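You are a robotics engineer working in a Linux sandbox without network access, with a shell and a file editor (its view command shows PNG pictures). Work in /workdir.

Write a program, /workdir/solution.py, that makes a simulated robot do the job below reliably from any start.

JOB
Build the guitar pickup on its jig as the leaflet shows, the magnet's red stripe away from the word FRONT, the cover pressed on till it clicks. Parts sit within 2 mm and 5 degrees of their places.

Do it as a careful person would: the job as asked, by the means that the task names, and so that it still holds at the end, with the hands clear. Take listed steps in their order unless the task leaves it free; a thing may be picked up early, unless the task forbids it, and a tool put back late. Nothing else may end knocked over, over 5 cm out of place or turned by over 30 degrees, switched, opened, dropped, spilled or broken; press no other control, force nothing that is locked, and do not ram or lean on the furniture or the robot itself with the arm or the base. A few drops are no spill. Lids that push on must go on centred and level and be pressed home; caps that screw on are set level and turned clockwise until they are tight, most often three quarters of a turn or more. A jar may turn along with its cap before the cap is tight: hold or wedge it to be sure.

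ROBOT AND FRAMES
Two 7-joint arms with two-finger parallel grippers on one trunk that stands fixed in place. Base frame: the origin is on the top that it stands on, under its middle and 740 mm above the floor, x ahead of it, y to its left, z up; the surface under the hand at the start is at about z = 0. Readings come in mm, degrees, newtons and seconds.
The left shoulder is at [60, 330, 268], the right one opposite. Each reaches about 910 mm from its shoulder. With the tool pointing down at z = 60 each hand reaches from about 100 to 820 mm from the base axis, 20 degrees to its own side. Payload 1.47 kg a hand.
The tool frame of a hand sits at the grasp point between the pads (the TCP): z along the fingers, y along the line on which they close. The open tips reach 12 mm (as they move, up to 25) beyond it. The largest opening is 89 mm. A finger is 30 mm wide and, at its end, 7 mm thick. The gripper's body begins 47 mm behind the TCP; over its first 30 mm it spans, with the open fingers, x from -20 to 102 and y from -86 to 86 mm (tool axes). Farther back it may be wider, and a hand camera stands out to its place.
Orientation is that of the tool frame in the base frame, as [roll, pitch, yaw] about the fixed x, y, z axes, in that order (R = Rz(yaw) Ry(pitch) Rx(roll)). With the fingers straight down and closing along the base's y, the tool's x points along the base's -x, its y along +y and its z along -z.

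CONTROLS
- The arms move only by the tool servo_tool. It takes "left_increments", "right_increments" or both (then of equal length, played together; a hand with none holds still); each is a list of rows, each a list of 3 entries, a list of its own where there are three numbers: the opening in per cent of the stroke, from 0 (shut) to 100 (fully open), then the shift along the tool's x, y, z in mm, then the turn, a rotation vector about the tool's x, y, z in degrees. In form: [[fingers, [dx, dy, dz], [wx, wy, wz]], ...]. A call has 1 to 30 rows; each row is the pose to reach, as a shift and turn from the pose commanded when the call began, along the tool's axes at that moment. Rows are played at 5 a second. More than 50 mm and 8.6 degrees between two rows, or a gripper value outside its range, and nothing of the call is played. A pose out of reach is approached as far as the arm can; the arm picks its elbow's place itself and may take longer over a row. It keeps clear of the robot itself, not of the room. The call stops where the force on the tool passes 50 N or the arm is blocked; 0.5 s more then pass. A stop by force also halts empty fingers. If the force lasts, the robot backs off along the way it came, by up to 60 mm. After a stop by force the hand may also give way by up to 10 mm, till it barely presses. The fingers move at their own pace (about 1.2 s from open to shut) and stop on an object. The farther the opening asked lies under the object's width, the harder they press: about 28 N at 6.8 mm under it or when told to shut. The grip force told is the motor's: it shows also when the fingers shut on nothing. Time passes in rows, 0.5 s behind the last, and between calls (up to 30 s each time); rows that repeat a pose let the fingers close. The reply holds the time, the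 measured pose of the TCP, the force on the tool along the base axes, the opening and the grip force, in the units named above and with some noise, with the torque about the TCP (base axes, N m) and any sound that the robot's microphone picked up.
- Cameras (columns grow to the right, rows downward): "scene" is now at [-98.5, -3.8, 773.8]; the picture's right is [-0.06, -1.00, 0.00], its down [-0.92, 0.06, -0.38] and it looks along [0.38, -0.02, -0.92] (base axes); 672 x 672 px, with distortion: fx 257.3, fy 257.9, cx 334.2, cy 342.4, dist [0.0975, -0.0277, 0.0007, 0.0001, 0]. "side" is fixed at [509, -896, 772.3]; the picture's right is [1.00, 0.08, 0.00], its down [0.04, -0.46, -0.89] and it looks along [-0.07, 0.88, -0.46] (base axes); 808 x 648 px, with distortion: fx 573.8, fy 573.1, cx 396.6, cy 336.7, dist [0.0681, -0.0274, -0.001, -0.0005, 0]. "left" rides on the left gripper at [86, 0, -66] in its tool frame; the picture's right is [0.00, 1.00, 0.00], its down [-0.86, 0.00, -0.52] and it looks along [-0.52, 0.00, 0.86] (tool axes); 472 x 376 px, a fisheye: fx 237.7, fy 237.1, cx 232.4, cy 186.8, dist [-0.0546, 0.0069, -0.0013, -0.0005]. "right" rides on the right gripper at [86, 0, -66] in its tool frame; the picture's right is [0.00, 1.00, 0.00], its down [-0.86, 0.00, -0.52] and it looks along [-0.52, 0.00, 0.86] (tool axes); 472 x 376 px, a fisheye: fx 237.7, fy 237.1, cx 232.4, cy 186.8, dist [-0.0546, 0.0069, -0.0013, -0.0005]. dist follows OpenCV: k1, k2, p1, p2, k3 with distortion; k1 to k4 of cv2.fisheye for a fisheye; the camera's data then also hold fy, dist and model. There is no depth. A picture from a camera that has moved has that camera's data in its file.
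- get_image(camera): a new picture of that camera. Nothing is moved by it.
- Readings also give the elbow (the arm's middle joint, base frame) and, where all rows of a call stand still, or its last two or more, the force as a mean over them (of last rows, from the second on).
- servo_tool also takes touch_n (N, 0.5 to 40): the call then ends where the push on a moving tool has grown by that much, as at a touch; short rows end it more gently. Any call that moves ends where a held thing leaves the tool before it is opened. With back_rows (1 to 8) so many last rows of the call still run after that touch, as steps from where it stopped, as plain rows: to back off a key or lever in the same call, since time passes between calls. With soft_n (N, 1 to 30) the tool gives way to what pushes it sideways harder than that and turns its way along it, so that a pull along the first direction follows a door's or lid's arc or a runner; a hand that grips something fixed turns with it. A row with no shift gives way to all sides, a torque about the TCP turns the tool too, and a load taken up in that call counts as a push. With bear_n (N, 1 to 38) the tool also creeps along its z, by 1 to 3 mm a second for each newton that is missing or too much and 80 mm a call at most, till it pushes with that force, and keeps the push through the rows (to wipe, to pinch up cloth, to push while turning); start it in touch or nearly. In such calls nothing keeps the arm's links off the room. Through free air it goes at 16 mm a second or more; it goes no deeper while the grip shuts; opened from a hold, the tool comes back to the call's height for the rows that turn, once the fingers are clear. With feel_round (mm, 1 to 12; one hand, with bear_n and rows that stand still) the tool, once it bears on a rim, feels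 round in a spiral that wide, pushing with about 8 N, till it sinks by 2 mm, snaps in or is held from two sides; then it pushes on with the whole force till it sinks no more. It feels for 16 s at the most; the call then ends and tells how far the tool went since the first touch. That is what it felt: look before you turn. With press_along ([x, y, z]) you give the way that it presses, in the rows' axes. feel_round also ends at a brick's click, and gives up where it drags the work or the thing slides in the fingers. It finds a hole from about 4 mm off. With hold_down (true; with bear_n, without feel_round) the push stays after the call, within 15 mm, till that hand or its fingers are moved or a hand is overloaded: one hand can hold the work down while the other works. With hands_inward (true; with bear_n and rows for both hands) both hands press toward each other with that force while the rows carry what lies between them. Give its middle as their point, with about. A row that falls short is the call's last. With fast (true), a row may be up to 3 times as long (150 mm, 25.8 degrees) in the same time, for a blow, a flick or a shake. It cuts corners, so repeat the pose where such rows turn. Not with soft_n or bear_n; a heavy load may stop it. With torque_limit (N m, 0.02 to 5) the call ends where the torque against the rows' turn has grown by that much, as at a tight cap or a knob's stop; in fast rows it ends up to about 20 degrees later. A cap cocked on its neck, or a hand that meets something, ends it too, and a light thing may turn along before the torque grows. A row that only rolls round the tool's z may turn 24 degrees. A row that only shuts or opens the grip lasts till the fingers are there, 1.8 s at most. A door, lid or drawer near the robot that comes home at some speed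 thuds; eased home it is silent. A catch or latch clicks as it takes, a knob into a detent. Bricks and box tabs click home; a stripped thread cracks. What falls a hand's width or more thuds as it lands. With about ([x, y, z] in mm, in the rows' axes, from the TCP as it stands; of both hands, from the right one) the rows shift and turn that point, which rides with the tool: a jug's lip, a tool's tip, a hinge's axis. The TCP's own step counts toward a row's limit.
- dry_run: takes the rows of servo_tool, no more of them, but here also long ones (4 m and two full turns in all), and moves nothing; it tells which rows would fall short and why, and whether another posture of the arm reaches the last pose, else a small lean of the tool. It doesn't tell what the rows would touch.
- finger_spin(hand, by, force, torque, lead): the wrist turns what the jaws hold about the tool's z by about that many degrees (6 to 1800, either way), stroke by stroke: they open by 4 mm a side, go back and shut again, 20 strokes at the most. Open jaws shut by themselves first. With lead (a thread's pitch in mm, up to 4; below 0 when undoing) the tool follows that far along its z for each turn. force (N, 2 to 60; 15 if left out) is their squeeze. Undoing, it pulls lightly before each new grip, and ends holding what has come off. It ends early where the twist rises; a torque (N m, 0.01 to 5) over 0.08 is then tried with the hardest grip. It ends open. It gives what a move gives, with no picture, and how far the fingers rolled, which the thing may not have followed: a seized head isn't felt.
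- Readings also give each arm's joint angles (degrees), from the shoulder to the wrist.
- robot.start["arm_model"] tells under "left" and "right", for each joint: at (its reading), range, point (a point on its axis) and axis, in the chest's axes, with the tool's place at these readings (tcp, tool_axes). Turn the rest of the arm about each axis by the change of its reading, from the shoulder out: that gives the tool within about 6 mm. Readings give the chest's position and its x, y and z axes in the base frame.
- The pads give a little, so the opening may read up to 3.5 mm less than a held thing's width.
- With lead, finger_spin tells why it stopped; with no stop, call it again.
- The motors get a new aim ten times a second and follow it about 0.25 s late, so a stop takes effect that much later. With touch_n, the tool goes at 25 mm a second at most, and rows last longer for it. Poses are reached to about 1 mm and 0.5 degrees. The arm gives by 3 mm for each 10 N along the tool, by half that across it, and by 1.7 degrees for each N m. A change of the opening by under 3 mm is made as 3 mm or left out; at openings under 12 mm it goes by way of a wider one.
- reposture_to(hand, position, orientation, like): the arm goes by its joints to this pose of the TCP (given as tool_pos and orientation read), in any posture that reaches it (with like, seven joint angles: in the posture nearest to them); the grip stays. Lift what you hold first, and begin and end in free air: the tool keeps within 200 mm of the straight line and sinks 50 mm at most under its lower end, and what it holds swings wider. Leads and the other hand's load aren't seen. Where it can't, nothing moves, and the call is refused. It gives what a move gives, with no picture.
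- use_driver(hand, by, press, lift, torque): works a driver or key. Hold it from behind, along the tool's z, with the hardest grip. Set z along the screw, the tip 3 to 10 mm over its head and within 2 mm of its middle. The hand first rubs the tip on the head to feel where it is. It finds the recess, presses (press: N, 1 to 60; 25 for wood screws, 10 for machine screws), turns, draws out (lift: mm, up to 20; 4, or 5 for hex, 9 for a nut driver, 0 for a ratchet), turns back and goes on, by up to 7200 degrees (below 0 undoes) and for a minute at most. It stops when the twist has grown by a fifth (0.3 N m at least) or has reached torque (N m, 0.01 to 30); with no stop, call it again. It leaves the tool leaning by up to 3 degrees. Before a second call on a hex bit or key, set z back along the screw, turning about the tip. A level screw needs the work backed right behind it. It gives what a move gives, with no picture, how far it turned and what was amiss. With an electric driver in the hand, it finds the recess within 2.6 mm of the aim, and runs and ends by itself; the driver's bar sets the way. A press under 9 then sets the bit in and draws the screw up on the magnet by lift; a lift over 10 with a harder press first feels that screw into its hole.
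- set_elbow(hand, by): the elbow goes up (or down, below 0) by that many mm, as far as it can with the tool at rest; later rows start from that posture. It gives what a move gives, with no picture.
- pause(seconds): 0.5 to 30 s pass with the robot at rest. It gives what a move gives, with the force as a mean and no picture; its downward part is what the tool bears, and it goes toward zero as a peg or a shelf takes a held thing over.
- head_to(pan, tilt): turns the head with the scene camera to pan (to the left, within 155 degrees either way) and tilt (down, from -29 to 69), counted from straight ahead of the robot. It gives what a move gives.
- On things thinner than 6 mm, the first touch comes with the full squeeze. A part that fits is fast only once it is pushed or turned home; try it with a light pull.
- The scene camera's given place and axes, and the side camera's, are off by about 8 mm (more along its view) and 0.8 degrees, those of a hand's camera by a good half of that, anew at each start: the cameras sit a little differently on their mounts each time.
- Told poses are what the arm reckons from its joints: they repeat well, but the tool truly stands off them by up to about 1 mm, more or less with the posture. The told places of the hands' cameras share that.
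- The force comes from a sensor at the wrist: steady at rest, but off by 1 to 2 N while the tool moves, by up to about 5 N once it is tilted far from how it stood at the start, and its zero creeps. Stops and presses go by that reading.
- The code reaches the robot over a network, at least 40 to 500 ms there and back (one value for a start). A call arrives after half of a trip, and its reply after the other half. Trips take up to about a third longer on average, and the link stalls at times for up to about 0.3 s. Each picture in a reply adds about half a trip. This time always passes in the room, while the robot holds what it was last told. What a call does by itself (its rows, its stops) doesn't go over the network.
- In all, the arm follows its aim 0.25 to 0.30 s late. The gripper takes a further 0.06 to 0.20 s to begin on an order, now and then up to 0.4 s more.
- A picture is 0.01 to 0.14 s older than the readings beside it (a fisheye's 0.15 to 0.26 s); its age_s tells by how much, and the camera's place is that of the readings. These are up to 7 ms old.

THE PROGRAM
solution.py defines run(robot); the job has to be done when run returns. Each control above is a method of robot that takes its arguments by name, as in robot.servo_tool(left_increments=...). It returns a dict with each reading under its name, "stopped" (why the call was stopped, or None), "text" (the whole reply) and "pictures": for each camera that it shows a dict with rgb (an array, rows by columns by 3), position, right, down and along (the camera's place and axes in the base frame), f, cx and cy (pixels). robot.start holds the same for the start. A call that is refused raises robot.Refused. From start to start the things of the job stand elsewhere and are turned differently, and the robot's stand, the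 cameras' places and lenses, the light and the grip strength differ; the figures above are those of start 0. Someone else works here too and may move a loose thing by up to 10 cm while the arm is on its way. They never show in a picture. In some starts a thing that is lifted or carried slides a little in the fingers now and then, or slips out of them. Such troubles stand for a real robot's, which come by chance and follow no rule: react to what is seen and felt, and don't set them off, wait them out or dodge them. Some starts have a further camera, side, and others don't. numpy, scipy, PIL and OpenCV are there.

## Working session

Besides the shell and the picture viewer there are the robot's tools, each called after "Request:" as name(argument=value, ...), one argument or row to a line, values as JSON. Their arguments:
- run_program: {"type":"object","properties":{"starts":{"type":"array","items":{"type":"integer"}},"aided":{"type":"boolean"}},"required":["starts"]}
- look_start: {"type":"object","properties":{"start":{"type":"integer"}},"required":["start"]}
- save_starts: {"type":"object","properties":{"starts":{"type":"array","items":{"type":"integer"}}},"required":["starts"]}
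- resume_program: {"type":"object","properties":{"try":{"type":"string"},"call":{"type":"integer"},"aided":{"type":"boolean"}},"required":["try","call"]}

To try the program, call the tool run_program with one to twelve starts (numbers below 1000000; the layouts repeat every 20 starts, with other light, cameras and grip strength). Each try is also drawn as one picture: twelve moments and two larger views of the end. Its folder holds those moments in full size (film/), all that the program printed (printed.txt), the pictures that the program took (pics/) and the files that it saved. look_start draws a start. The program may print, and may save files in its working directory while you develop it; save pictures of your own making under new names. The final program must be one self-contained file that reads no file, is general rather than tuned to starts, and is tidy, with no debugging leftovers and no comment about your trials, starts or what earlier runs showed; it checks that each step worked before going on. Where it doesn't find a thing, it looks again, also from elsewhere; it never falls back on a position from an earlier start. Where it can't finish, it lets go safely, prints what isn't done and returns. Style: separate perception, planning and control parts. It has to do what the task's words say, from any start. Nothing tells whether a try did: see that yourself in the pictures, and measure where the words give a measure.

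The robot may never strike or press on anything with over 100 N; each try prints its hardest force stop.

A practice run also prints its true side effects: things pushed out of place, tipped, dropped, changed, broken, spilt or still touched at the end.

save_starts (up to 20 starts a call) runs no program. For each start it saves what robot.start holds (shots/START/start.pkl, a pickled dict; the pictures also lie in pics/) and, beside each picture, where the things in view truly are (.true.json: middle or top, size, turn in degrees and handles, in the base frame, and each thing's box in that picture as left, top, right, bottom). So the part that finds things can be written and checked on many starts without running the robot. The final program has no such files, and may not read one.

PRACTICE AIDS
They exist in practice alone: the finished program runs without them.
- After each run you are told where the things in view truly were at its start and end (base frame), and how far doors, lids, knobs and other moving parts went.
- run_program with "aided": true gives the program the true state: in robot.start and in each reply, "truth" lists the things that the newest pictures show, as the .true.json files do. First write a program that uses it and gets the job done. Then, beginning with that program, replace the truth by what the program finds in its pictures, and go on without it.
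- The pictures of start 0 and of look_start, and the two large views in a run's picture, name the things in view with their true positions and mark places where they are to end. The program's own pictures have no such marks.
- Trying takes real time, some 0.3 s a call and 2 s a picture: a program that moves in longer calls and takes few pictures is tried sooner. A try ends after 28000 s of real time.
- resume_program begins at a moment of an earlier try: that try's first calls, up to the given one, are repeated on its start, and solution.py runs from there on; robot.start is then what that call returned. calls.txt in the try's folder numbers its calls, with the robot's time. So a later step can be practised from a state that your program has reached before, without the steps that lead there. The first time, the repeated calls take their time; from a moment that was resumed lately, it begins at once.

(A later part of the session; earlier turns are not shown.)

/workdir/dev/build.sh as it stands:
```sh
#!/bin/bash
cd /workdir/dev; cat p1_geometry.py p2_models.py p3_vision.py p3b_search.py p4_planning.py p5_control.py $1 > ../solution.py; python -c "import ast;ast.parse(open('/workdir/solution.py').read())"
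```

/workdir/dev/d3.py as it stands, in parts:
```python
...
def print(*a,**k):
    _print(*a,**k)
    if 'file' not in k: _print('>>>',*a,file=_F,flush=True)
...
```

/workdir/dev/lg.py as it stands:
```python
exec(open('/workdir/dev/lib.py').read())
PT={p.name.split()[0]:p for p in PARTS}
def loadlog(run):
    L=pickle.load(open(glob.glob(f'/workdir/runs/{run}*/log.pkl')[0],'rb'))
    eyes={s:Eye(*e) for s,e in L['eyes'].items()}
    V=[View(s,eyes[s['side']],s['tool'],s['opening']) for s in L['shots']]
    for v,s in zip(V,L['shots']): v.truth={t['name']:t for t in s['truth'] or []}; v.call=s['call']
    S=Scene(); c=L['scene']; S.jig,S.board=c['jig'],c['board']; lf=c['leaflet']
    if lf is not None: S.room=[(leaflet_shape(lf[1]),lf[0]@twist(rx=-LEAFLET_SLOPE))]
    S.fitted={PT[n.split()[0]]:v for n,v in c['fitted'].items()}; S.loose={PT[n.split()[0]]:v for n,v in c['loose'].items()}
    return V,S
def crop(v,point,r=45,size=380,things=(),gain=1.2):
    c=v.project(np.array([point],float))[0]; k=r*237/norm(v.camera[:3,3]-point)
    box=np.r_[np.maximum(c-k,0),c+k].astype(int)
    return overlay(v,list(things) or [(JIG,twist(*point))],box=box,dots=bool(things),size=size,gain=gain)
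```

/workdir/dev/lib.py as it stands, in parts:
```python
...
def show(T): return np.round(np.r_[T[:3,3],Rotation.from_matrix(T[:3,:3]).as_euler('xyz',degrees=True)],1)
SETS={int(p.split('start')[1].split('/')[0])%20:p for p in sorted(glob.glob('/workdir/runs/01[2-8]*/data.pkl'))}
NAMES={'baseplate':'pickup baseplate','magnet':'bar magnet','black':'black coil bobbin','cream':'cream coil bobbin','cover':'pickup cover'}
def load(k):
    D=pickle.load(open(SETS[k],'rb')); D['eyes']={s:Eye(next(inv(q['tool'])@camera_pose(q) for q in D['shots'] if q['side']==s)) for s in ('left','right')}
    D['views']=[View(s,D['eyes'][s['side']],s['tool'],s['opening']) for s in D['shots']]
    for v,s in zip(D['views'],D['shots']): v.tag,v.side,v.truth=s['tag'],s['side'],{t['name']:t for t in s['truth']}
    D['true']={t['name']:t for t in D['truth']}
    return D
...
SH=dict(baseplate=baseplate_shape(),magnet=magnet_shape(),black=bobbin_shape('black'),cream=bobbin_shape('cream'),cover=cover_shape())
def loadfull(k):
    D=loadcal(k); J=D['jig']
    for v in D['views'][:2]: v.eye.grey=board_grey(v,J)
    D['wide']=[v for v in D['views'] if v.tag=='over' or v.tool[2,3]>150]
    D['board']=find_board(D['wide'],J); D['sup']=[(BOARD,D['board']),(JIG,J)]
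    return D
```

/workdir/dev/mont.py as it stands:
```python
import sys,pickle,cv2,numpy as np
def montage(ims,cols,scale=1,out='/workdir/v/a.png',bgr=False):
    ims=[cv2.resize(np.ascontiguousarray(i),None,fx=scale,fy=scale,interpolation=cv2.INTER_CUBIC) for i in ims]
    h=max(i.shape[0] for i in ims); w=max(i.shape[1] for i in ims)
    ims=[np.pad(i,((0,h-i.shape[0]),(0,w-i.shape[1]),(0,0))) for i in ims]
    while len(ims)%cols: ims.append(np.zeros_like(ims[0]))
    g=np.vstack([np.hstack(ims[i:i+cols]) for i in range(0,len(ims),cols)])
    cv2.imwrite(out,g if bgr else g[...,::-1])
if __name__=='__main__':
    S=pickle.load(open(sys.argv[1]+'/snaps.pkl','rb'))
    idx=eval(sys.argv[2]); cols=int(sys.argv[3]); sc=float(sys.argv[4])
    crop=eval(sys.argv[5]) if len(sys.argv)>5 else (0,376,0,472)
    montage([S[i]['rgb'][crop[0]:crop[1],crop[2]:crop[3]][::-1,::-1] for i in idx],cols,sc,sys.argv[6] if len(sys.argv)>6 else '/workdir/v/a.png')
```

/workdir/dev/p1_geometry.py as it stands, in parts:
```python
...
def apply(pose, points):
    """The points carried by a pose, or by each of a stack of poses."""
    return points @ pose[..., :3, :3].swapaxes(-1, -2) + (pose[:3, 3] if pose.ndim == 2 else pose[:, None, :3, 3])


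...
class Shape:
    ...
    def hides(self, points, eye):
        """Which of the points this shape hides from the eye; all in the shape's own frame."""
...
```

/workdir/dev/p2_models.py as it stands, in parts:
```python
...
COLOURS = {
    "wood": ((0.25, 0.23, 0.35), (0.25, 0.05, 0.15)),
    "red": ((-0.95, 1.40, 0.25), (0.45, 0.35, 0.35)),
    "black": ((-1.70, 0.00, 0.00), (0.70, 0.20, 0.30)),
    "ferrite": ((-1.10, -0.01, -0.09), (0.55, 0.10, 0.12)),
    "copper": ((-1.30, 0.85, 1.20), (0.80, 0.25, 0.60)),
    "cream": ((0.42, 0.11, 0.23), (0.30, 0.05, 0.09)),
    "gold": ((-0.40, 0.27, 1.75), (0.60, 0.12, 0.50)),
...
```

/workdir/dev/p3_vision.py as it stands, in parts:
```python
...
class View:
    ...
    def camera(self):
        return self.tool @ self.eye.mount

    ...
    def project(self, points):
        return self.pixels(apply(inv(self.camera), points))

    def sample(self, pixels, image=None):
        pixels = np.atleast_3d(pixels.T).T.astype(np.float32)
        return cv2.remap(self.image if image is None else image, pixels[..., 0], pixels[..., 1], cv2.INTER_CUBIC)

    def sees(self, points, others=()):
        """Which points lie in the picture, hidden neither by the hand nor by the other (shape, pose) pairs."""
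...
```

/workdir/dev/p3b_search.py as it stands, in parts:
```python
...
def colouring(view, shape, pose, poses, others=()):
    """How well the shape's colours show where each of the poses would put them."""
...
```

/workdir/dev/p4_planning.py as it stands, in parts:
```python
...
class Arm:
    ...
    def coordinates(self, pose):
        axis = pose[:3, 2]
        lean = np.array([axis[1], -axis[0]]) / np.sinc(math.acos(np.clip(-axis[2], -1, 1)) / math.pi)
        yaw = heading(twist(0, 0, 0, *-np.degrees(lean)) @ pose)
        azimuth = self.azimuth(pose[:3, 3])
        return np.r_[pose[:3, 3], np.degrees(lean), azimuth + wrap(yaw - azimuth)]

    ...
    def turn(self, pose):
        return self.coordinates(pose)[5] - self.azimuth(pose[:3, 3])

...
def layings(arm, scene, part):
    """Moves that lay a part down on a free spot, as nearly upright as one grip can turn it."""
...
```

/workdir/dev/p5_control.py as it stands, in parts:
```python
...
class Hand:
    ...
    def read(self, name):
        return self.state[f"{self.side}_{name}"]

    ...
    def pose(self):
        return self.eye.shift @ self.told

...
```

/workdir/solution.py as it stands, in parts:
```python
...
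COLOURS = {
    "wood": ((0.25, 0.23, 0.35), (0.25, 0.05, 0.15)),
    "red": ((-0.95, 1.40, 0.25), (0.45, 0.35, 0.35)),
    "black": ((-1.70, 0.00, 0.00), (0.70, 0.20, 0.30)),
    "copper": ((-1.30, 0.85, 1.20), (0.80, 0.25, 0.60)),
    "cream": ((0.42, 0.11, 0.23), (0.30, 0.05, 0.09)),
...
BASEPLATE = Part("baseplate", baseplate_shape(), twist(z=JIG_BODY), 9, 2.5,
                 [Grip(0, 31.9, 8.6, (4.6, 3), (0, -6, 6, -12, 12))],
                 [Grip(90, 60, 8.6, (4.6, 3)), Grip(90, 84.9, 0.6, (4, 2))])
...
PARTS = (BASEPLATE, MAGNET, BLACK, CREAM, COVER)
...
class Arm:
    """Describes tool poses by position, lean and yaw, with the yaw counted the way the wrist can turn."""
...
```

View /workdir/v/a.png

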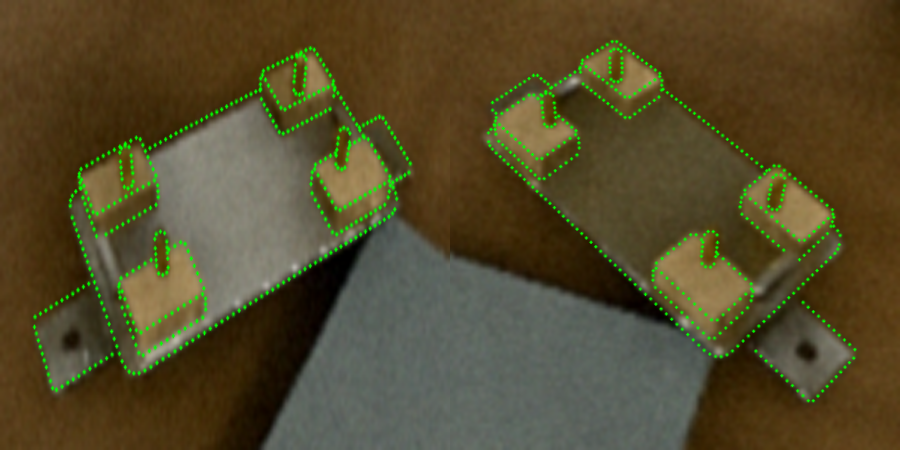

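```bash
cd /workdir/dev; export OMP_NUM_THREADS=1 OPENBLAS_NUM_THREADS=1; cat /tmp/a.txt | tail -n +8 | cut -c1-250; cat > t9.py <<'E'
exec(open('/workdir/dev/lib.py').read())
R=pickle.load(open('/workdir/dev/poses.pkl','rb')); PT=dict(zip(SH,PARTS))
out={n:[] for n in PT}; T={}
for k in sorted(SETS):
    D=loadfull(k)
    for n,p in PT.items():
        vs=[v for v in D['views'] if v.tag==NAMES[n]]; pose=R[k,n]
        out[n].append(max(colouring(v,p.shape,pose,pose[None])[0] for v in vs))
        for v in vs:
            eye=apply(inv(pose),v.camera[:3,3])
            for c,patch in p.shape.patches.items():
                pts,f=patch[:,0],patch[:,1]
                sh=(((eye-pts)*f).sum(1)>0.3*norm(eye-pts,axis=1))&~p.shape.hides(pts,eye)&v.sees(apply(pose,pts))
                if sh.any(): T.setdefault(c,[]).append(np.r_[k,np.median(v.sample(v.project(apply(pose,pts[sh])),v.tones).reshape(-1,3),0)])
for n in out: print(n,np.array(out[n]))
for c in T:
    a=np.array(T[c]); print(c,COLOURS[c],np.percentile(a[:,1:],[0,10,50,90,100],axis=0).T.round(2).tolist())
E
python t9.py
```

```text
 7 | basep t0 18/0 | magne t0 13/22 | black t0 10/0 | cream t0 5/5 | cover t0 0/0 21+39s
baseplate [0.56 0.19 0.36 0.79 0.56 0.52 0.66 0.64 0.55 0.5  0.61 0.66 0.58 0.64 0.59 0.12 0.55 0.56 0.62]
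magnet [0.45 0.59 0.78 0.76 0.86 0.82 0.42 0.79 0.6  0.84 0.79 0.57 0.5  0.37 0.8  0.71 0.64 0.42 0.65]
black [0.5  0.5  0.78 0.72 0.51 0.69 0.41 0.69 0.34 0.59 0.6  0.33 0.56 0.46 0.66 0.53 0.75 0.34 0.5 ]
cream [0.67 0.86 0.68 0.66 0.66 0.82 0.8  0.66 0.42 0.77 0.76 0.68 0.63 0.65 0.79 0.72 0.6  0.68 0.6 ]
cover [0.43 0.7  0.5  0.61 0.51 0.43 0.61 0.49 0.57 0.44 0.42 0.5  0.28 0.63 0.49 0.4  0.58 0.38 0.66]
wood ((0.25, 0.23, 0.35), (0.25, 0.05, 0.15)) [[-0.42, -0.26, 0.15, 0.33, 0.44], [0.19, 0.2, 0.22, 0.25, 0.27], [0.22, 0.25, 0.28, 0.4, 0.45]]
red ((-0.95, 1.4, 0.25), (0.45, 0.35, 0.35)) [[-1.56, -1.24, -0.92, -0.73, -0.39], [0.93, 1.13, 1.36, 1.54, 1.73], [0.01, 0.05, 0.16, 0.29, 0.79]]
ferrite ((-1.1, -0.01, -0.09), (0.55, 0.1, 0.12)) [[-2.11, -1.75, -1.31, -1.03, -0.85], [-0.27, -0.08, -0.02, 0.02, 0.15], [-0.27, -0.16, -0.09, -0.03, 0.04]]
black ((-1.7, 0.0, 0.0), (0.7, 0.2, 0.3)) [[-2.6, -2.27, -1.39, -0.61, -0.38], [-0.18, -0.06, 0.02, 0.12, 0.35], [-0.27, -0.1, -0.02, 0.21, 0.57]]
copper ((-1.3, 0.85, 1.2), (0.8, 0.25, 0.6)) [[-2.54, -2.1, -1.42, -0.93, -0.03], [0.19, 0.59, 0.79, 1.08, 1.43], [0.28, 0.62, 1.08, 1.55, 1.84]]
cream ((0.42, 0.11, 0.23), (0.3, 0.05, 0.09)) [[-0.45, 0.2, 0.42, 0.57, 0.66], [0.03, 0.09, 0.11, 0.13, 0.2], [0.13, 0.16, 0.19, 0.23, 0.4]]
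gold ((-0.4, 0.27, 1.75), (0.6, 0.12, 0.5)) [[-0.86, -0.6, -0.34, -0.06, 0.19], [0.23, 0.23, 0.26, 0.31, 0.4], [0.69, 1.15, 1.52, 1.78, 2.0]]
```

```bash
cd /workdir/dev; export OMP_NUM_THREADS=1 OPENBLAS_NUM_THREADS=1; sed -i 's/"wood": ((0.25, 0.23, 0.35), (0.25, 0.05, 0.15))/"wood": ((0.10, 0.22, 0.31), (0.42, 0.05, 0.13))/; s/"cream": ((0.42, 0.11, 0.23), (0.30, 0.05, 0.09))/"cream": ((0.38, 0.11, 0.21), (0.40, 0.05, 0.09))/; s/"ferrite": ((-1.10,/"ferrite": ((-1.25,/' p2_models.py; python t9.py | head -5; cat /tmp/a.txt | tail -n +9 | cut -c1-250; python s11.py "(16,17,18,19)" | cut -c1-250; ./build.sh d3.py
```

```text
baseplate [0.74 0.44 0.67 0.85 0.69 0.75 0.73 0.84 0.62 0.58 0.67 0.74 0.69 0.65 0.71 0.4  0.63 0.6  0.67]
magnet [0.42 0.63 0.78 0.73 0.84 0.83 0.44 0.8  0.59 0.86 0.8  0.58 0.49 0.4  0.81 0.75 0.67 0.41 0.66]
black [0.5  0.5  0.78 0.72 0.51 0.69 0.41 0.69 0.34 0.59 0.6  0.33 0.56 0.46 0.66 0.53 0.75 0.34 0.5 ]
cream [0.73 0.89 0.73 0.74 0.71 0.87 0.85 0.74 0.42 0.84 0.82 0.76 0.7  0.72 0.87 0.78 0.67 0.68 0.63]
cover [0.43 0.7  0.5  0.61 0.51 0.43 0.61 0.49 0.57 0.44 0.42 0.5  0.28 0.63 0.49 0.4  0.58 0.38 0.66]
 8 | basep t7 ERR[ 0.32 -1.58  0.54 -0.09  0.04 -0.09] 10/10 | magne t0 ERR[-1.54  0.35  0.08  2.28  0.07 -0.14] 13/22 | black t0 0/2 | cream t90 LAY 88/105 | cover t0 ERR[-1.36 -0.07  1.07 -0.42  0.05 -0.12] 0/0 45+41s
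16 | basep t0 ERR[ 0.35  0.91  0.92  2.7   0.15 -0.24] LAY 97/79 | magne t0 9/28 | black t0 0/0 | cream t0 22/51 | cover t0 0/0 24+40s
17 | basep t0 LAY 48/34 | magne t0 9/28 | black t13 30/16 | cream t0 5/5 | cover t0 0/0 21+43s
18 | basep t0 0/0 | magne t0 7/- | black t0 0/17 | cream t0 LAY 76/59 | cover t0 0/0 29+42s
19 | basep t0 ERR[1.08 0.61 0.62 0.1  0.13 0.22] 26/13 | magne t0 ERR[ 0.99  1.02 -0.54  4.06 -0.22 -0.11] 12/22 | black t0 ERR[ 0.66 -0.65  0.95  1.03 -0.7  -0.06] 4/4 | cream t0 5/5 | cover t0 0/0 22+39s
```

Request:
run_program(
  starts=[22,25,30,33,36],
  aided=true,
)

```text
start 22: the program ran to its end; ended at 612 s after 1370 calls; force stops 0; side effects: none; picture: runs/027_start22/film.png
truly, at the start (base frame, mm): pickup baseplate middle [113.0, 228.0, 11.0], turned -84.0 degrees; bar magnet middle [290.0, 180.0, 20.0], turned 90.0 degrees; black coil bobbin middle [404.0, 150.0, 6.0], turned 42.0 degrees; cream coil bobbin middle [156.0, -131.0, 15.0], turned 21.0 degrees; pickup cover middle [243.0, -132.0, 19.0], turned -56.0 degrees; guitar pickup leaflet middle [548.0, 63.0, 133.0], turned -89.0 degrees; pickup jig middle [245.0, 40.0, 22.0], turned -90.0 degrees; pickup work board middle [245.0, 40.0, 9.0], turned -90.0 degrees; blue pedal lead middle [264.0, 503.0, 4.0]; drum pad set volume knob middle [761.0, -220.0, 84.0], turned to 0.0 degrees (shut 0.0, open 270.0); blue patch plug middle [155.0, 482.0, 7.0], turned -90.0 degrees; red pedal lead middle [264.0, 587.0, 4.0]; blue patch plug middle [155.0, 524.0, 7.0], turned -90.0 degrees; red patch plug middle [155.0, 566.0, 7.0], turned -90.0 degrees
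truly, at the end (base frame, mm): pickup baseplate middle [113.0, 228.0, 11.0], turned -84.0 degrees; bar magnet middle [290.0, 180.0, 20.0], turned 90.0 degrees; black coil bobbin middle [404.0, 150.0, 6.0], turned 42.0 degrees; cream coil bobbin middle [156.0, -131.0, 15.0], turned 21.0 degrees; pickup cover middle [243.0, -132.0, 19.0], turned -56.0 degrees; yellow pedal lead middle [264.0, -423.0, 4.0]; blue pedal lead middle [264.0, 503.0, 4.0]; green pedal lead middle [264.0, -507.0, 4.0]; yellow patch plug middle [155.0, -402.0, 7.0], turned -90.0 degrees; yellow patch plug middle [155.0, -444.0, 7.0], turned -90.0 degrees; blue patch plug middle [155.0, 482.0, 7.0], turned -90.0 degrees; green patch plug middle [155.0, -486.0, 7.0], turned -90.0 degrees; blue patch plug middle [155.0, 524.0, 7.0], turned -90.0 degrees; green patch plug middle [155.0, -528.0, 7.0], turned -90.0 degrees; red pedal lead middle [264.0, 587.0, 4.0]; red patch plug middle [155.0, 566.0, 7.0], turned -90.0 degrees
truly, parts that move: drum pad set volume knob turns from 0 (shut) to 270 (open) degrees: 0 at the start, 0 to 0 on the way, 0 at the end
Trying again: the baseplate lies out of the hands' reach.
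Trying again: the baseplate lies out of the hands' reach.
Trying again: the baseplate lies out of the hands' reach.
Trying again: the baseplate lies out of the hands' reach.
Trying again: the baseplate lies out of the hands' reach.
Trying again: the baseplate lies out of the hands' reach.
Trying again: the baseplate lies out of the hands' reach.
Trying again: the baseplate lies out of the hands' reach.
Trying again: the baseplate lies out of the hands' reach.
Trying again: the baseplate lies out of the hands' reach.
Trying again: the baseplate lies out of the hands' reach.
Trying again: the baseplate lies out of the hands' reach.
Trying again: the baseplate lies out of the hands' reach.
Trying again: the baseplate lies out of the hands' reach.
Gave up, as the baseplate could not be fitted. Not done: the baseplate is not fitted, the magnet is not fitted, the black bobbin is not fitted, the cream bobbin is not fitted, the cover is not fitted, the cover is not pressed home.

start 25: the program ran to its end; ended at 554 s after 375 calls; force stops 0; side effects: none; picture: runs/027_start25/film.png
truly, at the start (base frame, mm): pickup baseplate middle [232.0, 161.0, 20.0], turned -127.0 degrees; bar magnet middle [340.0, 130.0, 20.0], turned 90.0 degrees; black coil bobbin middle [433.0, -100.0, 6.0], turned -63.0 degrees; cream coil bobbin middle [158.0, 103.0, 6.0], turned -64.0 degrees; pickup cover middle [312.0, -210.0, 19.0], turned 146.0 degrees; guitar pickup leaflet middle [592.0, -20.0, 133.0], turned -94.0 degrees; pickup jig middle [295.0, -10.0, 22.0], turned -90.0 degrees; pickup work board middle [295.0, -10.0, 9.0], turned -90.0 degrees; blue pedal lead middle [314.0, 453.0, 4.0]; blue patch plug middle [205.0, 432.0, 7.0], turned -90.0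 degrees; red pedal lead middle [314.0, 537.0, 4.0]; blue patch plug middle [205.0, 474.0, 7.0], turned -90.0 degrees
truly, at the end (base frame, mm): pickup baseplate middle [295.0, -10.0, 38.0], turned -90.0 degrees; bar magnet middle [294.0, -9.0, 39.0], turned -90.0 degrees; black coil bobbin middle [287.0, -10.0, 47.0], turned -91.0 degrees; cream coil bobbin middle [303.0, -9.0, 47.0], turned 90.0 degrees; pickup cover middle [295.0, -10.0, 45.0], turned -90.0 degrees; blue pedal lead middle [314.0, 453.0, 4.0]; yellow pedal lead middle [314.0, -473.0, 4.0]; blue patch plug middle [205.0, 432.0, 7.0], turned -90.0 degrees; yellow patch plug middle [205.0, -452.0, 7.0], turned -90.0 degrees; blue patch plug middle [205.0, 474.0, 7.0], turned -90.0 degrees; yellow patch plug middle [205.0, -494.0, 7.0], turned -90.0 degrees; red pedal lead middle [314.0, 537.0, 4.0]; red patch plug middle [205.0, 516.0, 7.0], turned -90.0 degrees; green patch plug middle [205.0, -536.0, 7.0], turned -90.0 degrees; green pedal lead middle [314.0, -557.0, 4.0]; red patch plug middle [205.0, 558.0, 7.0], turned -90.0 degrees
truly, parts that move: drum pad set volume knob turns from 0 (shut) to 270 (open) degrees: 0 at the start, 0 to 0 on the way, 0 at the end
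Trying again: the magnet does not sit right.
The pickup is built, and its cover has clicked.

start 30: the program ran to its end; ended at 590 s after 377 calls; force stops 0; side effects: none; picture: runs/027_start30/film.png
truly, at the start (base frame, mm): pickup baseplate middle [174.0, 37.0, 16.0], turned -24.0 degrees; bar magnet middle [340.0, 130.0, 20.0], turned 90.0 degrees; black coil bobbin middle [436.0, -181.0, 6.0], turned 171.0 degrees; cream coil bobbin middle [180.0, -44.0, 12.0], turned -115.0 degrees; pickup cover middle [302.0, -196.0, 19.0], turned -76.0 degrees; guitar pickup leaflet middle [579.0, -15.0, 133.0], turned -91.0 degrees; pickup jig middle [295.0, -10.0, 22.0], turned -90.0 degrees; pickup work board middle [295.0, -10.0, 9.0], turned -90.0 degrees; yellow pedal lead middle [314.0, -473.0, 4.0]; yellow patch plug middle [205.0, -452.0, 7.0], turned -90.0 degrees; yellow patch plug middle [205.0, -494.0, 7.0], turned -90.0 degrees; green pedal lead middle [314.0, -557.0, 4.0]; blue pedal lead middle [314.0, 453.0, 4.0]; green patch plug middle [205.0, -536.0, 7.0], turned -90.0 degrees
truly, at the end (base frame, mm): pickup baseplate middle [295.0, -10.0, 38.0], turned -90.0 degrees; bar magnet middle [295.0, -10.0, 39.0], turned -90.0 degrees; black coil bobbin middle [287.0, -10.0, 47.0], turned -90.0 degrees; cream coil bobbin middle [303.0, -10.0, 47.0], turned -90.0 degrees; pickup cover middle [295.0, -10.0, 45.0], turned -91.0 degrees; blue pedal lead middle [314.0, 453.0, 4.0]; yellow pedal lead middle [314.0, -473.0, 4.0]; blue patch plug middle [205.0, 432.0, 7.0], turned -90.0 degrees; yellow patch plug middle [205.0, -452.0, 7.0], turned -90.0 degrees; blue patch plug middle [205.0, 474.0, 7.0], turned -90.0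 degrees; yellow patch plug middle [205.0, -494.0, 7.0], turned -90.0 degrees; red pedal lead middle [314.0, 537.0, 4.0]; red patch plug middle [205.0, 516.0, 7.0], turned -90.0 degrees; green patch plug middle [205.0, -536.0, 7.0], turned -90.0 degrees; green pedal lead middle [314.0, -557.0, 4.0]; red patch plug middle [205.0, 558.0, 7.0], turned -90.0 degrees
truly, parts that move: drum pad set power switch turns from 0 (shut) to 36 (open) degrees: -0 at the start, -0 to -0 on the way, -0 at the end
The pickup is built, and its cover has clicked.

start 33: the program ran to its end; ended at 541 s after 408 calls; force stops 0; side effects: none; picture: runs/027_start33/film.png
truly, at the start (base frame, mm): pickup baseplate middle [145.0, 38.0, 16.0], turned -38.0 degrees; bar magnet middle [290.0, 180.0, 20.0], turned 90.0 degrees; black coil bobbin middle [316.0, -150.0, 15.0], turned 84.0 degrees; cream coil bobbin middle [120.0, -72.0, 11.0], turned -41.0 degrees; pickup cover middle [252.0, -153.0, 19.0], turned -116.0 degrees; guitar pickup leaflet middle [516.0, 34.0, 133.0], turned -96.0 degrees; pickup jig middle [245.0, 40.0, 22.0], turned -90.0 degrees; pickup work board middle [245.0, 40.0, 9.0], turned -90.0 degrees; yellow pedal lead middle [264.0, -423.0, 4.0]; drum pad set volume knob middle [761.0, -220.0, 84.0], turned to 0.0 degrees (shut 0.0, open 270.0); yellow patch plug middle [155.0, -402.0, 7.0], turned -90.0 degrees; green pedal lead middle [264.0, -507.0, 4.0]; yellow patch plug middle [155.0, -444.0, 7.0], turned -90.0 degrees
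truly, at the end (base frame, mm): pickup baseplate middle [245.0, 40.0, 38.0], turned -90.0 degrees; bar magnet middle [245.0, 40.0, 39.0], turned -90.0 degrees; black coil bobbin middle [237.0, 39.0, 47.0], turned 90.0 degrees; cream coil bobbin middle [253.0, 39.0, 47.0], turned -89.0 degrees; pickup cover middle [245.0, 40.0, 45.0], turned -90.0 degrees; yellow pedal lead middle [264.0, -423.0, 4.0]; blue pedal lead middle [264.0, 503.0, 4.0]; green pedal lead middle [264.0, -507.0, 4.0]; yellow patch plug middle [155.0, -402.0, 7.0], turned -90.0 degrees; yellow patch plug middle [155.0, -444.0, 7.0], turned -90.0 degrees; blue patch plug middle [155.0, 482.0, 7.0], turned -90.0 degrees; green patch plug middle [155.0, -486.0, 7.0], turned -90.0 degrees; blue patch plug middle [155.0, 524.0, 7.0], turned -90.0 degrees; green patch plug middle [155.0, -528.0, 7.0], turned -90.0 degrees; red pedal lead middle [264.0, 587.0, 4.0]; red patch plug middle [155.0, 566.0, 7.0], turned -90.0 degrees
truly, parts that move: drum pad set volume knob turns from 0 (shut) to 270 (open) degrees: 0 at the start, 0 to 0 on the way, 0 at the end
Trying again: the baseplate did not come up.
Trying again: there is no clear way for the left hand.
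Trying again: the magnet does not sit right.
The pickup is built, and its cover has clicked.

start 36: the program ran to its end; ended at 502 s after 337 calls; force stops 0; side effects: none; picture: runs/027_start36/film.png
truly, at the start (base frame, mm): pickup baseplate middle [161.0, 232.0, 11.0], turned 63.0 degrees; bar magnet middle [340.0, 180.0, 20.0], turned 90.0 degrees; black coil bobbin middle [454.0, -50.0, 6.0], turned -133.0 degrees; cream coil bobbin middle [157.0, -154.0, 6.0], turned 118.0 degrees; pickup cover middle [285.0, -153.0, 19.0], turned 6.0 degrees; pickup jig middle [295.0, 40.0, 22.0], turned -90.0 degrees; pickup work board middle [295.0, 40.0, 9.0], turned -90.0 degrees; guitar pickup leaflet middle [604.0, -11.0, 133.0], turned -91.0 degrees; blue pedal lead middle [314.0, 503.0, 4.0]; blue patch plug middle [205.0, 482.0, 7.0], turned -90.0 degrees
truly, at the end (base frame, mm): pickup baseplate middle [295.0, 40.0, 38.0], turned 90.0 degrees; bar magnet middle [295.0, 40.0, 39.0], turned -90.0 degrees; black coil bobbin middle [287.0, 40.0, 47.0], turned -89.0 degrees; cream coil bobbin middle [303.0, 40.0, 47.0], turned -90.0 degrees; pickup cover middle [295.0, 40.0, 45.0], turned -89.0 degrees; yellow pedal lead middle [314.0, -423.0, 4.0]; blue pedal lead middle [314.0, 503.0, 4.0]; yellow patch plug middle [205.0, -402.0, 7.0], turned -90.0 degrees; yellow patch plug middle [205.0, -444.0, 7.0], turned -90.0 degrees; blue patch plug middle [205.0, 482.0, 7.0], turned -90.0 degrees; green pedal lead middle [314.0, -507.0, 4.0]; green patch plug middle [205.0, -486.0, 7.0], turned -90.0 degrees; blue patch plug middle [205.0, 524.0, 7.0], turned -90.0 degrees; green patch plug middle [205.0, -528.0, 7.0], turned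 -90.0 degrees; red patch plug middle [205.0, 566.0, 7.0], turned -90.0 degrees; red pedal lead middle [314.0, 587.0, 4.0]
truly, parts that move: drum pad set volume knob turns from 0 (shut) to 270 (open) degrees: 0 at the start, 0 to 0 on the way, 0 at the end; teal box left front ear turns from 90 (shut) to 0 (open) degrees: -0 at the start, -0 to -0 on the way, -0 at the end; teal box left side turns from 90 (shut) to 0 (open) degrees: 0 at the start, 0 to 0 on the way, 0 at the end; teal box wall top turns from 90 (shut) to 0 (open) degrees: -0 at the start, -0 to -0 on the way, -0 at the end; teal box front wall turns from 90 (shut) to 0 (open) degrees: -0 at the start, -0 to -0 on the way, -0 at the end; teal box left back ear turns from 90 (shut) to 0 (open) degrees: 0 at the start, 0 to 0 on the way, 0 at the end
The pickup is built, and its cover has clicked.
```

```bash
cd /workdir; python dev/sm.py 027 230 14 | grep -v "Trying again: the baseplate lies"; grep -E "MOVE|offset magnet|measure magnet" runs/027_start{25,33}/log.txt | cut -c15-260 | sed 's/  */ /g' | grep -E "magnet"; grep -B6 -A6 "no clear way" runs/027_start33/log.txt | cut -c1-200| sed 's/  */ /g'
```

```text
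027_start22 FAIL  mag dry 1153 bear 0 [1370 1088s] END t 606.1
027_start25 OK r:bas r:mag r:mag* r:mag r:bla r:cre r:cov mag [ 1.4   1.74 -3.43] [ 1.34  1.79 -3.83] [-0.28  0.3  -0.11] dry 0 bear 1 [375 380s] END t 553.9
    [84 134s] follow True 18 [ -0.2 -0.3 31.1 177.7 0.3 -179.9] unbound [ 0.6 -0.3 30.3 177.5 -0.1 -179.9] side [ -0.2 -0.2 31.1 177.7 0.3 -179.9] 0.87 true [295.0, -9.0, 51.0] y-90.0 t3 was [-0.000e+00 1.000e-01 2.920e+01 -1.800e+02 
    [127 168s] follow True 25 [ -1.6 0.1 29.6 -179.8 -1.6 0.8] unbound [ -0.1 0.1 28.2 -179.8 -0.3 0.7] side [ -1.4 0.1 29.6 -179.8 -1.6 0.6] 0.96 true [295.0, -10.0, 56.0] y-90.0 t1 was [ 1.000e-01 1.000e-01 2.690e+01 -1.798e+02 3.00
    >>> Trying again: the magnet does not sit right.
    [215 243s] lower True [ 0.01 0.61 -6.99 0.19 0.28 -0.07] [-0.6 -1.2 5.2] 10.8
    [366 374s] play right stopped stopped in row 5 (right hand): the held thing left the tool; the commanded pose is now the measured one heard None [ 294.1 -10.7 82.6 -179.7 -0.1 89. ] [ 0.3 -0.2 -0.1]
027_start30 OK l:bas l:mag l:bla* l:bla l:cre* l:cre l:cov mag [0.35 0.39 0.2 ] dry 6 bear 1 [377 431s] END t 590.2
    [169 228s] lower True [ 0.37 -0.25 -6.31 -0.2 0.19 0.09] [-0.7 -0.5 3.1] 14.7
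    [178 244s] missing ['cover'] 33
    [178 244s] find cover [ 301.73 -196.28 18.45]
    [207 274s] follow True 38 [ 0.3 0.3 26. -177.3 0.2 -90.5] unbound [ 0.1 0.3 26. -176.6 0.4 -90.2] side [ 0.2 0.3 26. -177.1 0.2 -90.4] 0.92 true [288.0, -11.0, 59.0] y-89.0 t3 was [ 1.000e-01 3.000e-01 2.460e+01 -1.799e+02 -1.000e
    [281 352s] follow True 49 [ -5.2 0.2 24.9 173.1 -0.1 88.9] unbound [ -4.4 0.1 24.6 176.1 -0.1 89.1] side [ -5.1 0.1 25. 173.8 -0.1 89. ] 0.85 true [305.0, -10.0, 62.0] y-89.0 t3 was [ -5.1 0.2 23.8 -179.6 0. 89.3]
    [288 356s] lower True [ 1.74 0.54 -10.38 -0.19 -0.01 0.08] [-0.7 0.8 4.3] 57.6
    [290 359s] follow True 50 [ -4.6 0.2 25.9 170.7 0.1 88. ] unbound [ -3.6 0.2 25.4 173.9 0.4 88. ] side [ -4.5 0.1 25.9 171.5 0.1 88.2] 0.89 true [304.0, -11.0, 61.0] y-90.0 t2 was [-5.200e+00 2.000e-01 2.490e+01 1.731e+02 -1.000e-
027_start33 OK l:bas l:bas l:mag l:mag l:bla l:cre* l:cre l:cov mag [ 1.01  2.38 -1.  ] [0.51 0.12 0.23] dry 5 bear 1 [408 392s] END t 541.1
    [82 119s] play left stopped stopped in row 11 (left hand): the held thing left the tool; the commanded pose is now the measured one heard None [152.9 31.5 75.5 179.8 -7.3 -37.7] [ 0.1 0.2 -0.1]
    >>> Trying again: the baseplate did not come up.
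    >>> Trying again: there is no clear way for the left hand.
    >>> Trying again: the magnet does not sit right.
    [320 326s] lower True [ 0.28 0.36 -10. 0.1 0.13 -0.05] [-0.7 2.1 5.6] 57.7
    [399 387s] play left stopped stopped in row 5 (left hand): the held thing left the tool; the commanded pose is now the measured one heard None [245.3 39.8 85. 180. 0.2 -89.9] [0.2 0.1 0.5]
027_start36 OK r:bas* r:bas l:mag l:bla l:cre l:cov mag [0.28 0.44 0.12] dry 6 bear 1 [337 353s] END t 501.9
    [176 214s] lower True [ 0.2 -0.55 -6.9 -0.1 -0.14 0.04] [-1.6 1.6 5.8] 10.9
    [208 249s] follow True 36 [ -0.5 0. 24.1 -179.3 0.9 -88.7] unbound [ -0.6 0.1 24.1 -178.7 0.9 -88.8] side [ -0.6 0.1 24.1 -179.1 0.9 -88.8] 0.89 true [287.0, 39.0, 60.0] y-90.0 t0 was [ -0.7 -0.7 24.3 -179.5 0.2 -89.6]
25/log.txt:[110 154s] measure magnet True [21, 22] [340. 129.6 16.9 0. -0. 89.4] [1.0, 0.99] true [340.0, 130.0, 20.0] y90.0 t0
25/log.txt:[114 156s] MOVE right magnet fit [ 0. 0. 26.5 180. 0. 0. ] 18.3 cost 22 at [ 340. 129.6 43.4 -180. -0. 89.4] to [294.9 -10.3 36.3 -0. 0. -90.8]
25/log.txt:[149 186s] offset magnet True [26, 27] [ 1.4 0.06 1.74 2.09 -3.43 0.53] [0.99, 0.98] [0.36 0.52] true [295.0, -11.0, 41.0] y-90.0 t4
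25/log.txt:[154 194s] measure magnet True [28, 29] [295. -11.5 38.2 2.3 -3.7 -90.1] [0.99, 0.91] true [295.0, -11.0, 41.0] y-90.0 t4
25/log.txt:[159 198s] offset magnet True [30, 31] [ 1.34 0.18 1.79 0.84 -3.83 0.75] [0.92, 0.99] [0.81 0.52] true [295.0, -11.0, 41.0] y-90.0 t4
25/log.txt:[163 203s] MOVE right magnet LAY [ -2. 0. 29.9 180. 30. 180. ] 18.3 cost 92 at [293.8 -7.5 67.9 177.2 33.7 88.5] to [ 347.6 -141.9 8.9 0. 0. -90.2]
25/log.txt:[189 225s] measure magnet True [34, 35] [ 347.6 -141.1 8.9 -0. 0. -90.9] [0.98, 1.0] true [348.0, -141.0, 12.0] y-90.0 t0
25/log.txt:[193 228s] MOVE right magnet fit [ 0. 0. 26.5 180. 0. 180. ] 18.3 cost 9 at [ 347.6 -141.1 35.4 -180. -0. 89.1] to [294.7 -10.2 36.3 -0. 0. -90.7]
25/log.txt:[224 249s] offset magnet True [39, 40] [-0.28 -0.06 0.3 1.66 -0.11 0.29] [0.89, 0.99] [0.77 0.47] true [295.0, -10.0, 39.0] y-90.0 t0
33/log.txt:[133 158s] measure magnet True [25, 26] [290.1 179.5 16.9 -0. -0. 90.5] [1.0, 1.0] true [290.0, 180.0, 20.0] y90.0 t0
33/log.txt:[138 162s] MOVE left magnet fit [ 0. 0. 26.5 180. 0. 0. ] 18.3 cost 14 at [290.1 179.5 43.4 180. -0. 90.5] to [245.1 39.6 36.3 -0. 0. -89.6]
33/log.txt:[169 190s] measure magnet True [29, 30] [290.5 179.6 16.9 -0. 0. 90.8] [0.99, 0.98] true [291.0, 180.0, 20.0] y90.0 t0
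33/log.txt:[173 194s] MOVE left magnet fit [ 0. 0. 26.5 180. 0. 180. ] 18.3 cost 26 at [ 290.5 179.6 43.4 -180. -0. -89.2] to [245.1 39.6 36.3 -0. 0. -89.6]
33/log.txt:[205 216s] offset magnet True [34, 35] [ 1.01 0.95 2.38 1.05 -1. 0.33] [0.85, 0.88] [0.42 0.11] true [245.0, 40.0, 39.0] y-90.0 t0
33/log.txt:[211 223s] measure magnet True [36, 37] [244.7 39.1 36.2 -0. 0. -89.8] [0.91, 0.87] true [245.0, 40.0, 39.0] y-90.0 t0
33/log.txt:[217 227s] offset magnet True [38, 39] [ 0.51 -0.55 0.12 -2.39 0.23 -0.02] [0.88, 0.9] [0.59 0.33] true [245.0, 40.0, 39.0] y-90.0 t0
[148 169s] dry run fails left [245.27 39.39 81.6 -0.09 -0.1 -89.79]
[149 170s] dry run fails left [245.27 39.39 81.6 -0.09 -0.1 -89.79]
[150 171s] dry run fails left [245.27 39.39 81.6 -0.09 -0.1 -89.79]
[151 172s] dry run fails left [245.27 39.39 81.6 -0.09 -0.1 -89.79]
[160 177s] lower True [ 0.04 0.46 -3.7 -0.5 -0.09 0.08] [-0.6 0.2 3.8] 10.8
[160 177s] release [290.8 179.5 16.6 -0.5 0.1 90.4] 10.8 24.7
>>> Trying again: there is no clear way for the left hand.
[169 190s] measure magnet True [29, 30] [290.5 179.6 16.9 -0. 0. 90.8] [0.99, 0.98] true [291.0, 180.0, 20.0] y90.0 t0
[173 194s] MOVE left magnet fit [ 0. 0. 26.5 180. 0. 180. ] 18.3 cost 26 at [ 290.5 179.6 43.4 -180. -0. -89.2] to [245.1 39.6 36.3 -0. 0. -89.6]
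[174 194s] confirm magnet True 31 [290.6 180.1 16.9 -0. -0. 90.9] 0.88 true [291.0, 180.0, 20.0] y90.0 t0
[178 196s] lower False [-0.64 0.04 -0.53 0. 0.1 -0.08] [0.2 0.3 0.2] 18.3
[180 198s] load 32 [ -0.3 0.2 27.3 180. 0.4 179.2] unbound [ 1.4 0.2 25.4 179.9 -0.5 179.1] prior [ -0.4 -0.2 27.3 -180. 0.1 -179.9] 0.99
[186 205s] follow True 33 [ -0.3 0.2 27.3 180. 0.4 179.2] unbound [ 0.1 0.3 26.7 -180. -0.2 179.3] side [ -0.5 0.3 27.3 180. 0.4 179.4] 0.79 true [245.0, 41.0, 58.0] y-90.0 t1
```

```bash
cd /workdir/dev; export OMP_NUM_THREADS=1 OPENBLAS_NUM_THREADS=1; cat > t10.py <<'E'
exec(open('/workdir/dev/lg.py').read())
V,S=loadlog('027_start22'); arms={'L':Arm((60,330)),'R':Arm((60,-330))}
print(show(S.loose[BASEPLATE]))
for a,arm in arms.items():
    o=sorted(layings(arm,S,BASEPLATE)); seen=set()
    for q in o:
        k=q.poses[0].tobytes()
        if k in seen: continue
        seen.add(k); g=q.poses[1]
        print(a,round(q.cost),q.move.width,show(q.move.tool),'co',arm.coordinates(g),'turn',round(arm.turn(g)),'wrist',g[:3,3]-200*g[:3,2],'to',show(q.move.target)[[0,1,5]])
E
python t10.py; grep "dry run" ../runs/027_start22/log.txt | head -90 | cut -d' ' -f3- | sed 's/  */ /g' | uniq -c | head -30; grep -i "dry" ../runs/027_start22/calls.txt | head -3 | cut -c1-300
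```

```text
[113.  227.6  -0.   -0.   -0.   96.3]
L 140 60 [ -0.   -5.8  27.9 180.  -40.   90. ] co [ 118.73  228.25   27.91   -4.38   39.76 -173.72] turn -114 wrist [246.51 242.31 181.12] to [190.  174.7  90.1]
L 142 60 [ -0.   -9.   26.6 180.  -50.   90. ] co [ 121.98  228.6    26.62   -5.47   49.7  -173.72] turn -115 wrist [274.26 245.36 155.18] to [190.  174.7  90.1]
L 634 60 [ -0.   -2.3  28.6 180.   30.  -90. ] co [115.31 227.87  28.62  -3.28  29.82   6.28] turn 68 wrist [214.71 238.81 201.83] to [190.  174.7  90.1]
L 642 60 [ -0.   -2.3  28.6 180.  -30.   90. ] co [ 115.31  227.87   28.62   -3.28   29.82 -173.72] turn -112 wrist [214.71 238.81 201.83] to [190.  174.7  90.1]
L 642 60 [  0.    1.7  27.2 180.   20.  -90. ] co [111.27 227.43  27.22  -2.19  19.88   6.28] turn 70 wrist [179.27 234.91 215.15] to [205.6 174.8  90.1]
L 651 60 [  0.    1.7  27.2 180.  -20.   90. ] co [ 111.27  227.43   27.22   -2.19   19.88 -173.72] turn -110 wrist [179.27 234.91 215.15] to [205.6 174.8  90.1]
L 676 60 [  0.    9.   26.6 180.  -50.  -90. ] co [104.02 226.63  26.62   5.47 -49.7    6.28] turn 73 wrist [-48.27 209.87 155.18] to [190.  174.7 -89.9]
L 680 60 [   0.    12.    24.8 -180.   -60.   -90. ] co [101.05 226.3   24.78   6.56 -59.64   6.28] turn 75 wrist [-71.12 207.35 124.78] to [190.  174.7 -89.9]
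R 110 60 [  0.    1.7  27.2 180.   20.  -90. ] co [111.27 227.43  27.22  -2.19  19.88   6.28] turn -78 wrist [179.27 234.91 215.15] to [190.  194.1  90.1]
R 110 60 [  0.    1.7  27.2 180.  -20.   90. ] co [111.27 227.43  27.22  -2.19  19.88 186.28] turn 102 wrist [179.27 234.91 215.15] to [190.  194.1  90.1]
R 114 60 [ -0.   -2.3  28.6 180.  -30.   90. ] co [115.31 227.87  28.62  -3.28  29.82 186.28] turn 102 wrist [214.71 238.81 201.83] to [190.  174.7  90.1]
R 114 60 [ -0.   -2.3  28.6 180.   30.  -90. ] co [115.31 227.87  28.62  -3.28  29.82   6.28] turn -78 wrist [214.71 238.81 201.83] to [190.  174.7  90.1]
R 117 60 [ -0.   -5.8  27.9 180.  -40.   90. ] co [118.73 228.25  27.91  -4.38  39.76 186.28] turn 102 wrist [246.51 242.31 181.12] to [190.  174.7  90.1]
R 124 60 [ -0.   -9.   26.6 180.  -50.   90. ] co [121.98 228.6   26.62  -5.47  49.7  186.28] turn 103 wrist [274.26 245.36 155.18] to [190.  174.7  90.1]
R 148 60 [  0.    9.   26.6 180.  -50.  -90. ] co [104.02 226.63  26.62   5.47 -49.7    6.28] turn -79 wrist [-48.27 209.87 155.18] to [190.  174.7 -89.9]
R 653 60 [   0.    12.    24.8 -180.   -60.   -90. ] co [101.05 226.3   24.78   6.56 -59.64   6.28] turn -79 wrist [-71.12 207.35 124.78] to [190.  174.7 -89.9]
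      6  dry run fails right [121.15 228.61 54.37 -2.14 19.89 6.14]
      6  dry run fails right [121.15 228.61 54.37 -2.14 19.89 186.14]
      6  dry run fails right [129.77 229.54 53.72 -3.21 29.83 186.14]
      6  dry run fails right [129.77 229.54 53.72 -3.21 29.83 6.14]
      6  dry run fails right [138.03 230.43 50.98 -4.28 39.77 186.14]
      6  dry run fails right [145.4 231.22 46.34 -5.35 49.71 186.14]
      4  dry run fails right [ 80.71 224.26 46.34 5.35 -49.71 6.14]
      4  dry run fails right [ 74.72 223.61 40.1 6.42 -59.66 6.14]
      5  dry run fails left [ 138.03 230.43 50.98 -4.28 39.77 -173.86]
      5  dry run fails left [ 145.4 231.22 46.34 -5.35 49.71 -173.86]
      6  dry run fails left [129.77 229.54 53.72 -3.21 29.83 6.14]
      5  dry run fails left [ 129.77 229.54 53.72 -3.21 29.83 -173.86]
      6  dry run fails left [121.15 228.61 54.37 -2.14 19.89 6.14]
      5  dry run fails left [ 121.15 228.61 54.37 -2.14 19.89 -173.86]
      5  dry run fails left [ 80.71 224.26 46.34 5.35 -49.71 6.14]
      4  dry run fails left [ 74.72 223.61 40.1 6.42 -59.66 6.14]
      5  dry run fails right [121.24 228.5 54.37 -2.17 19.88 186.22]
9 20.9 s dry_run
11 24.5 s dry_run
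17 36.6 s dry_run
```

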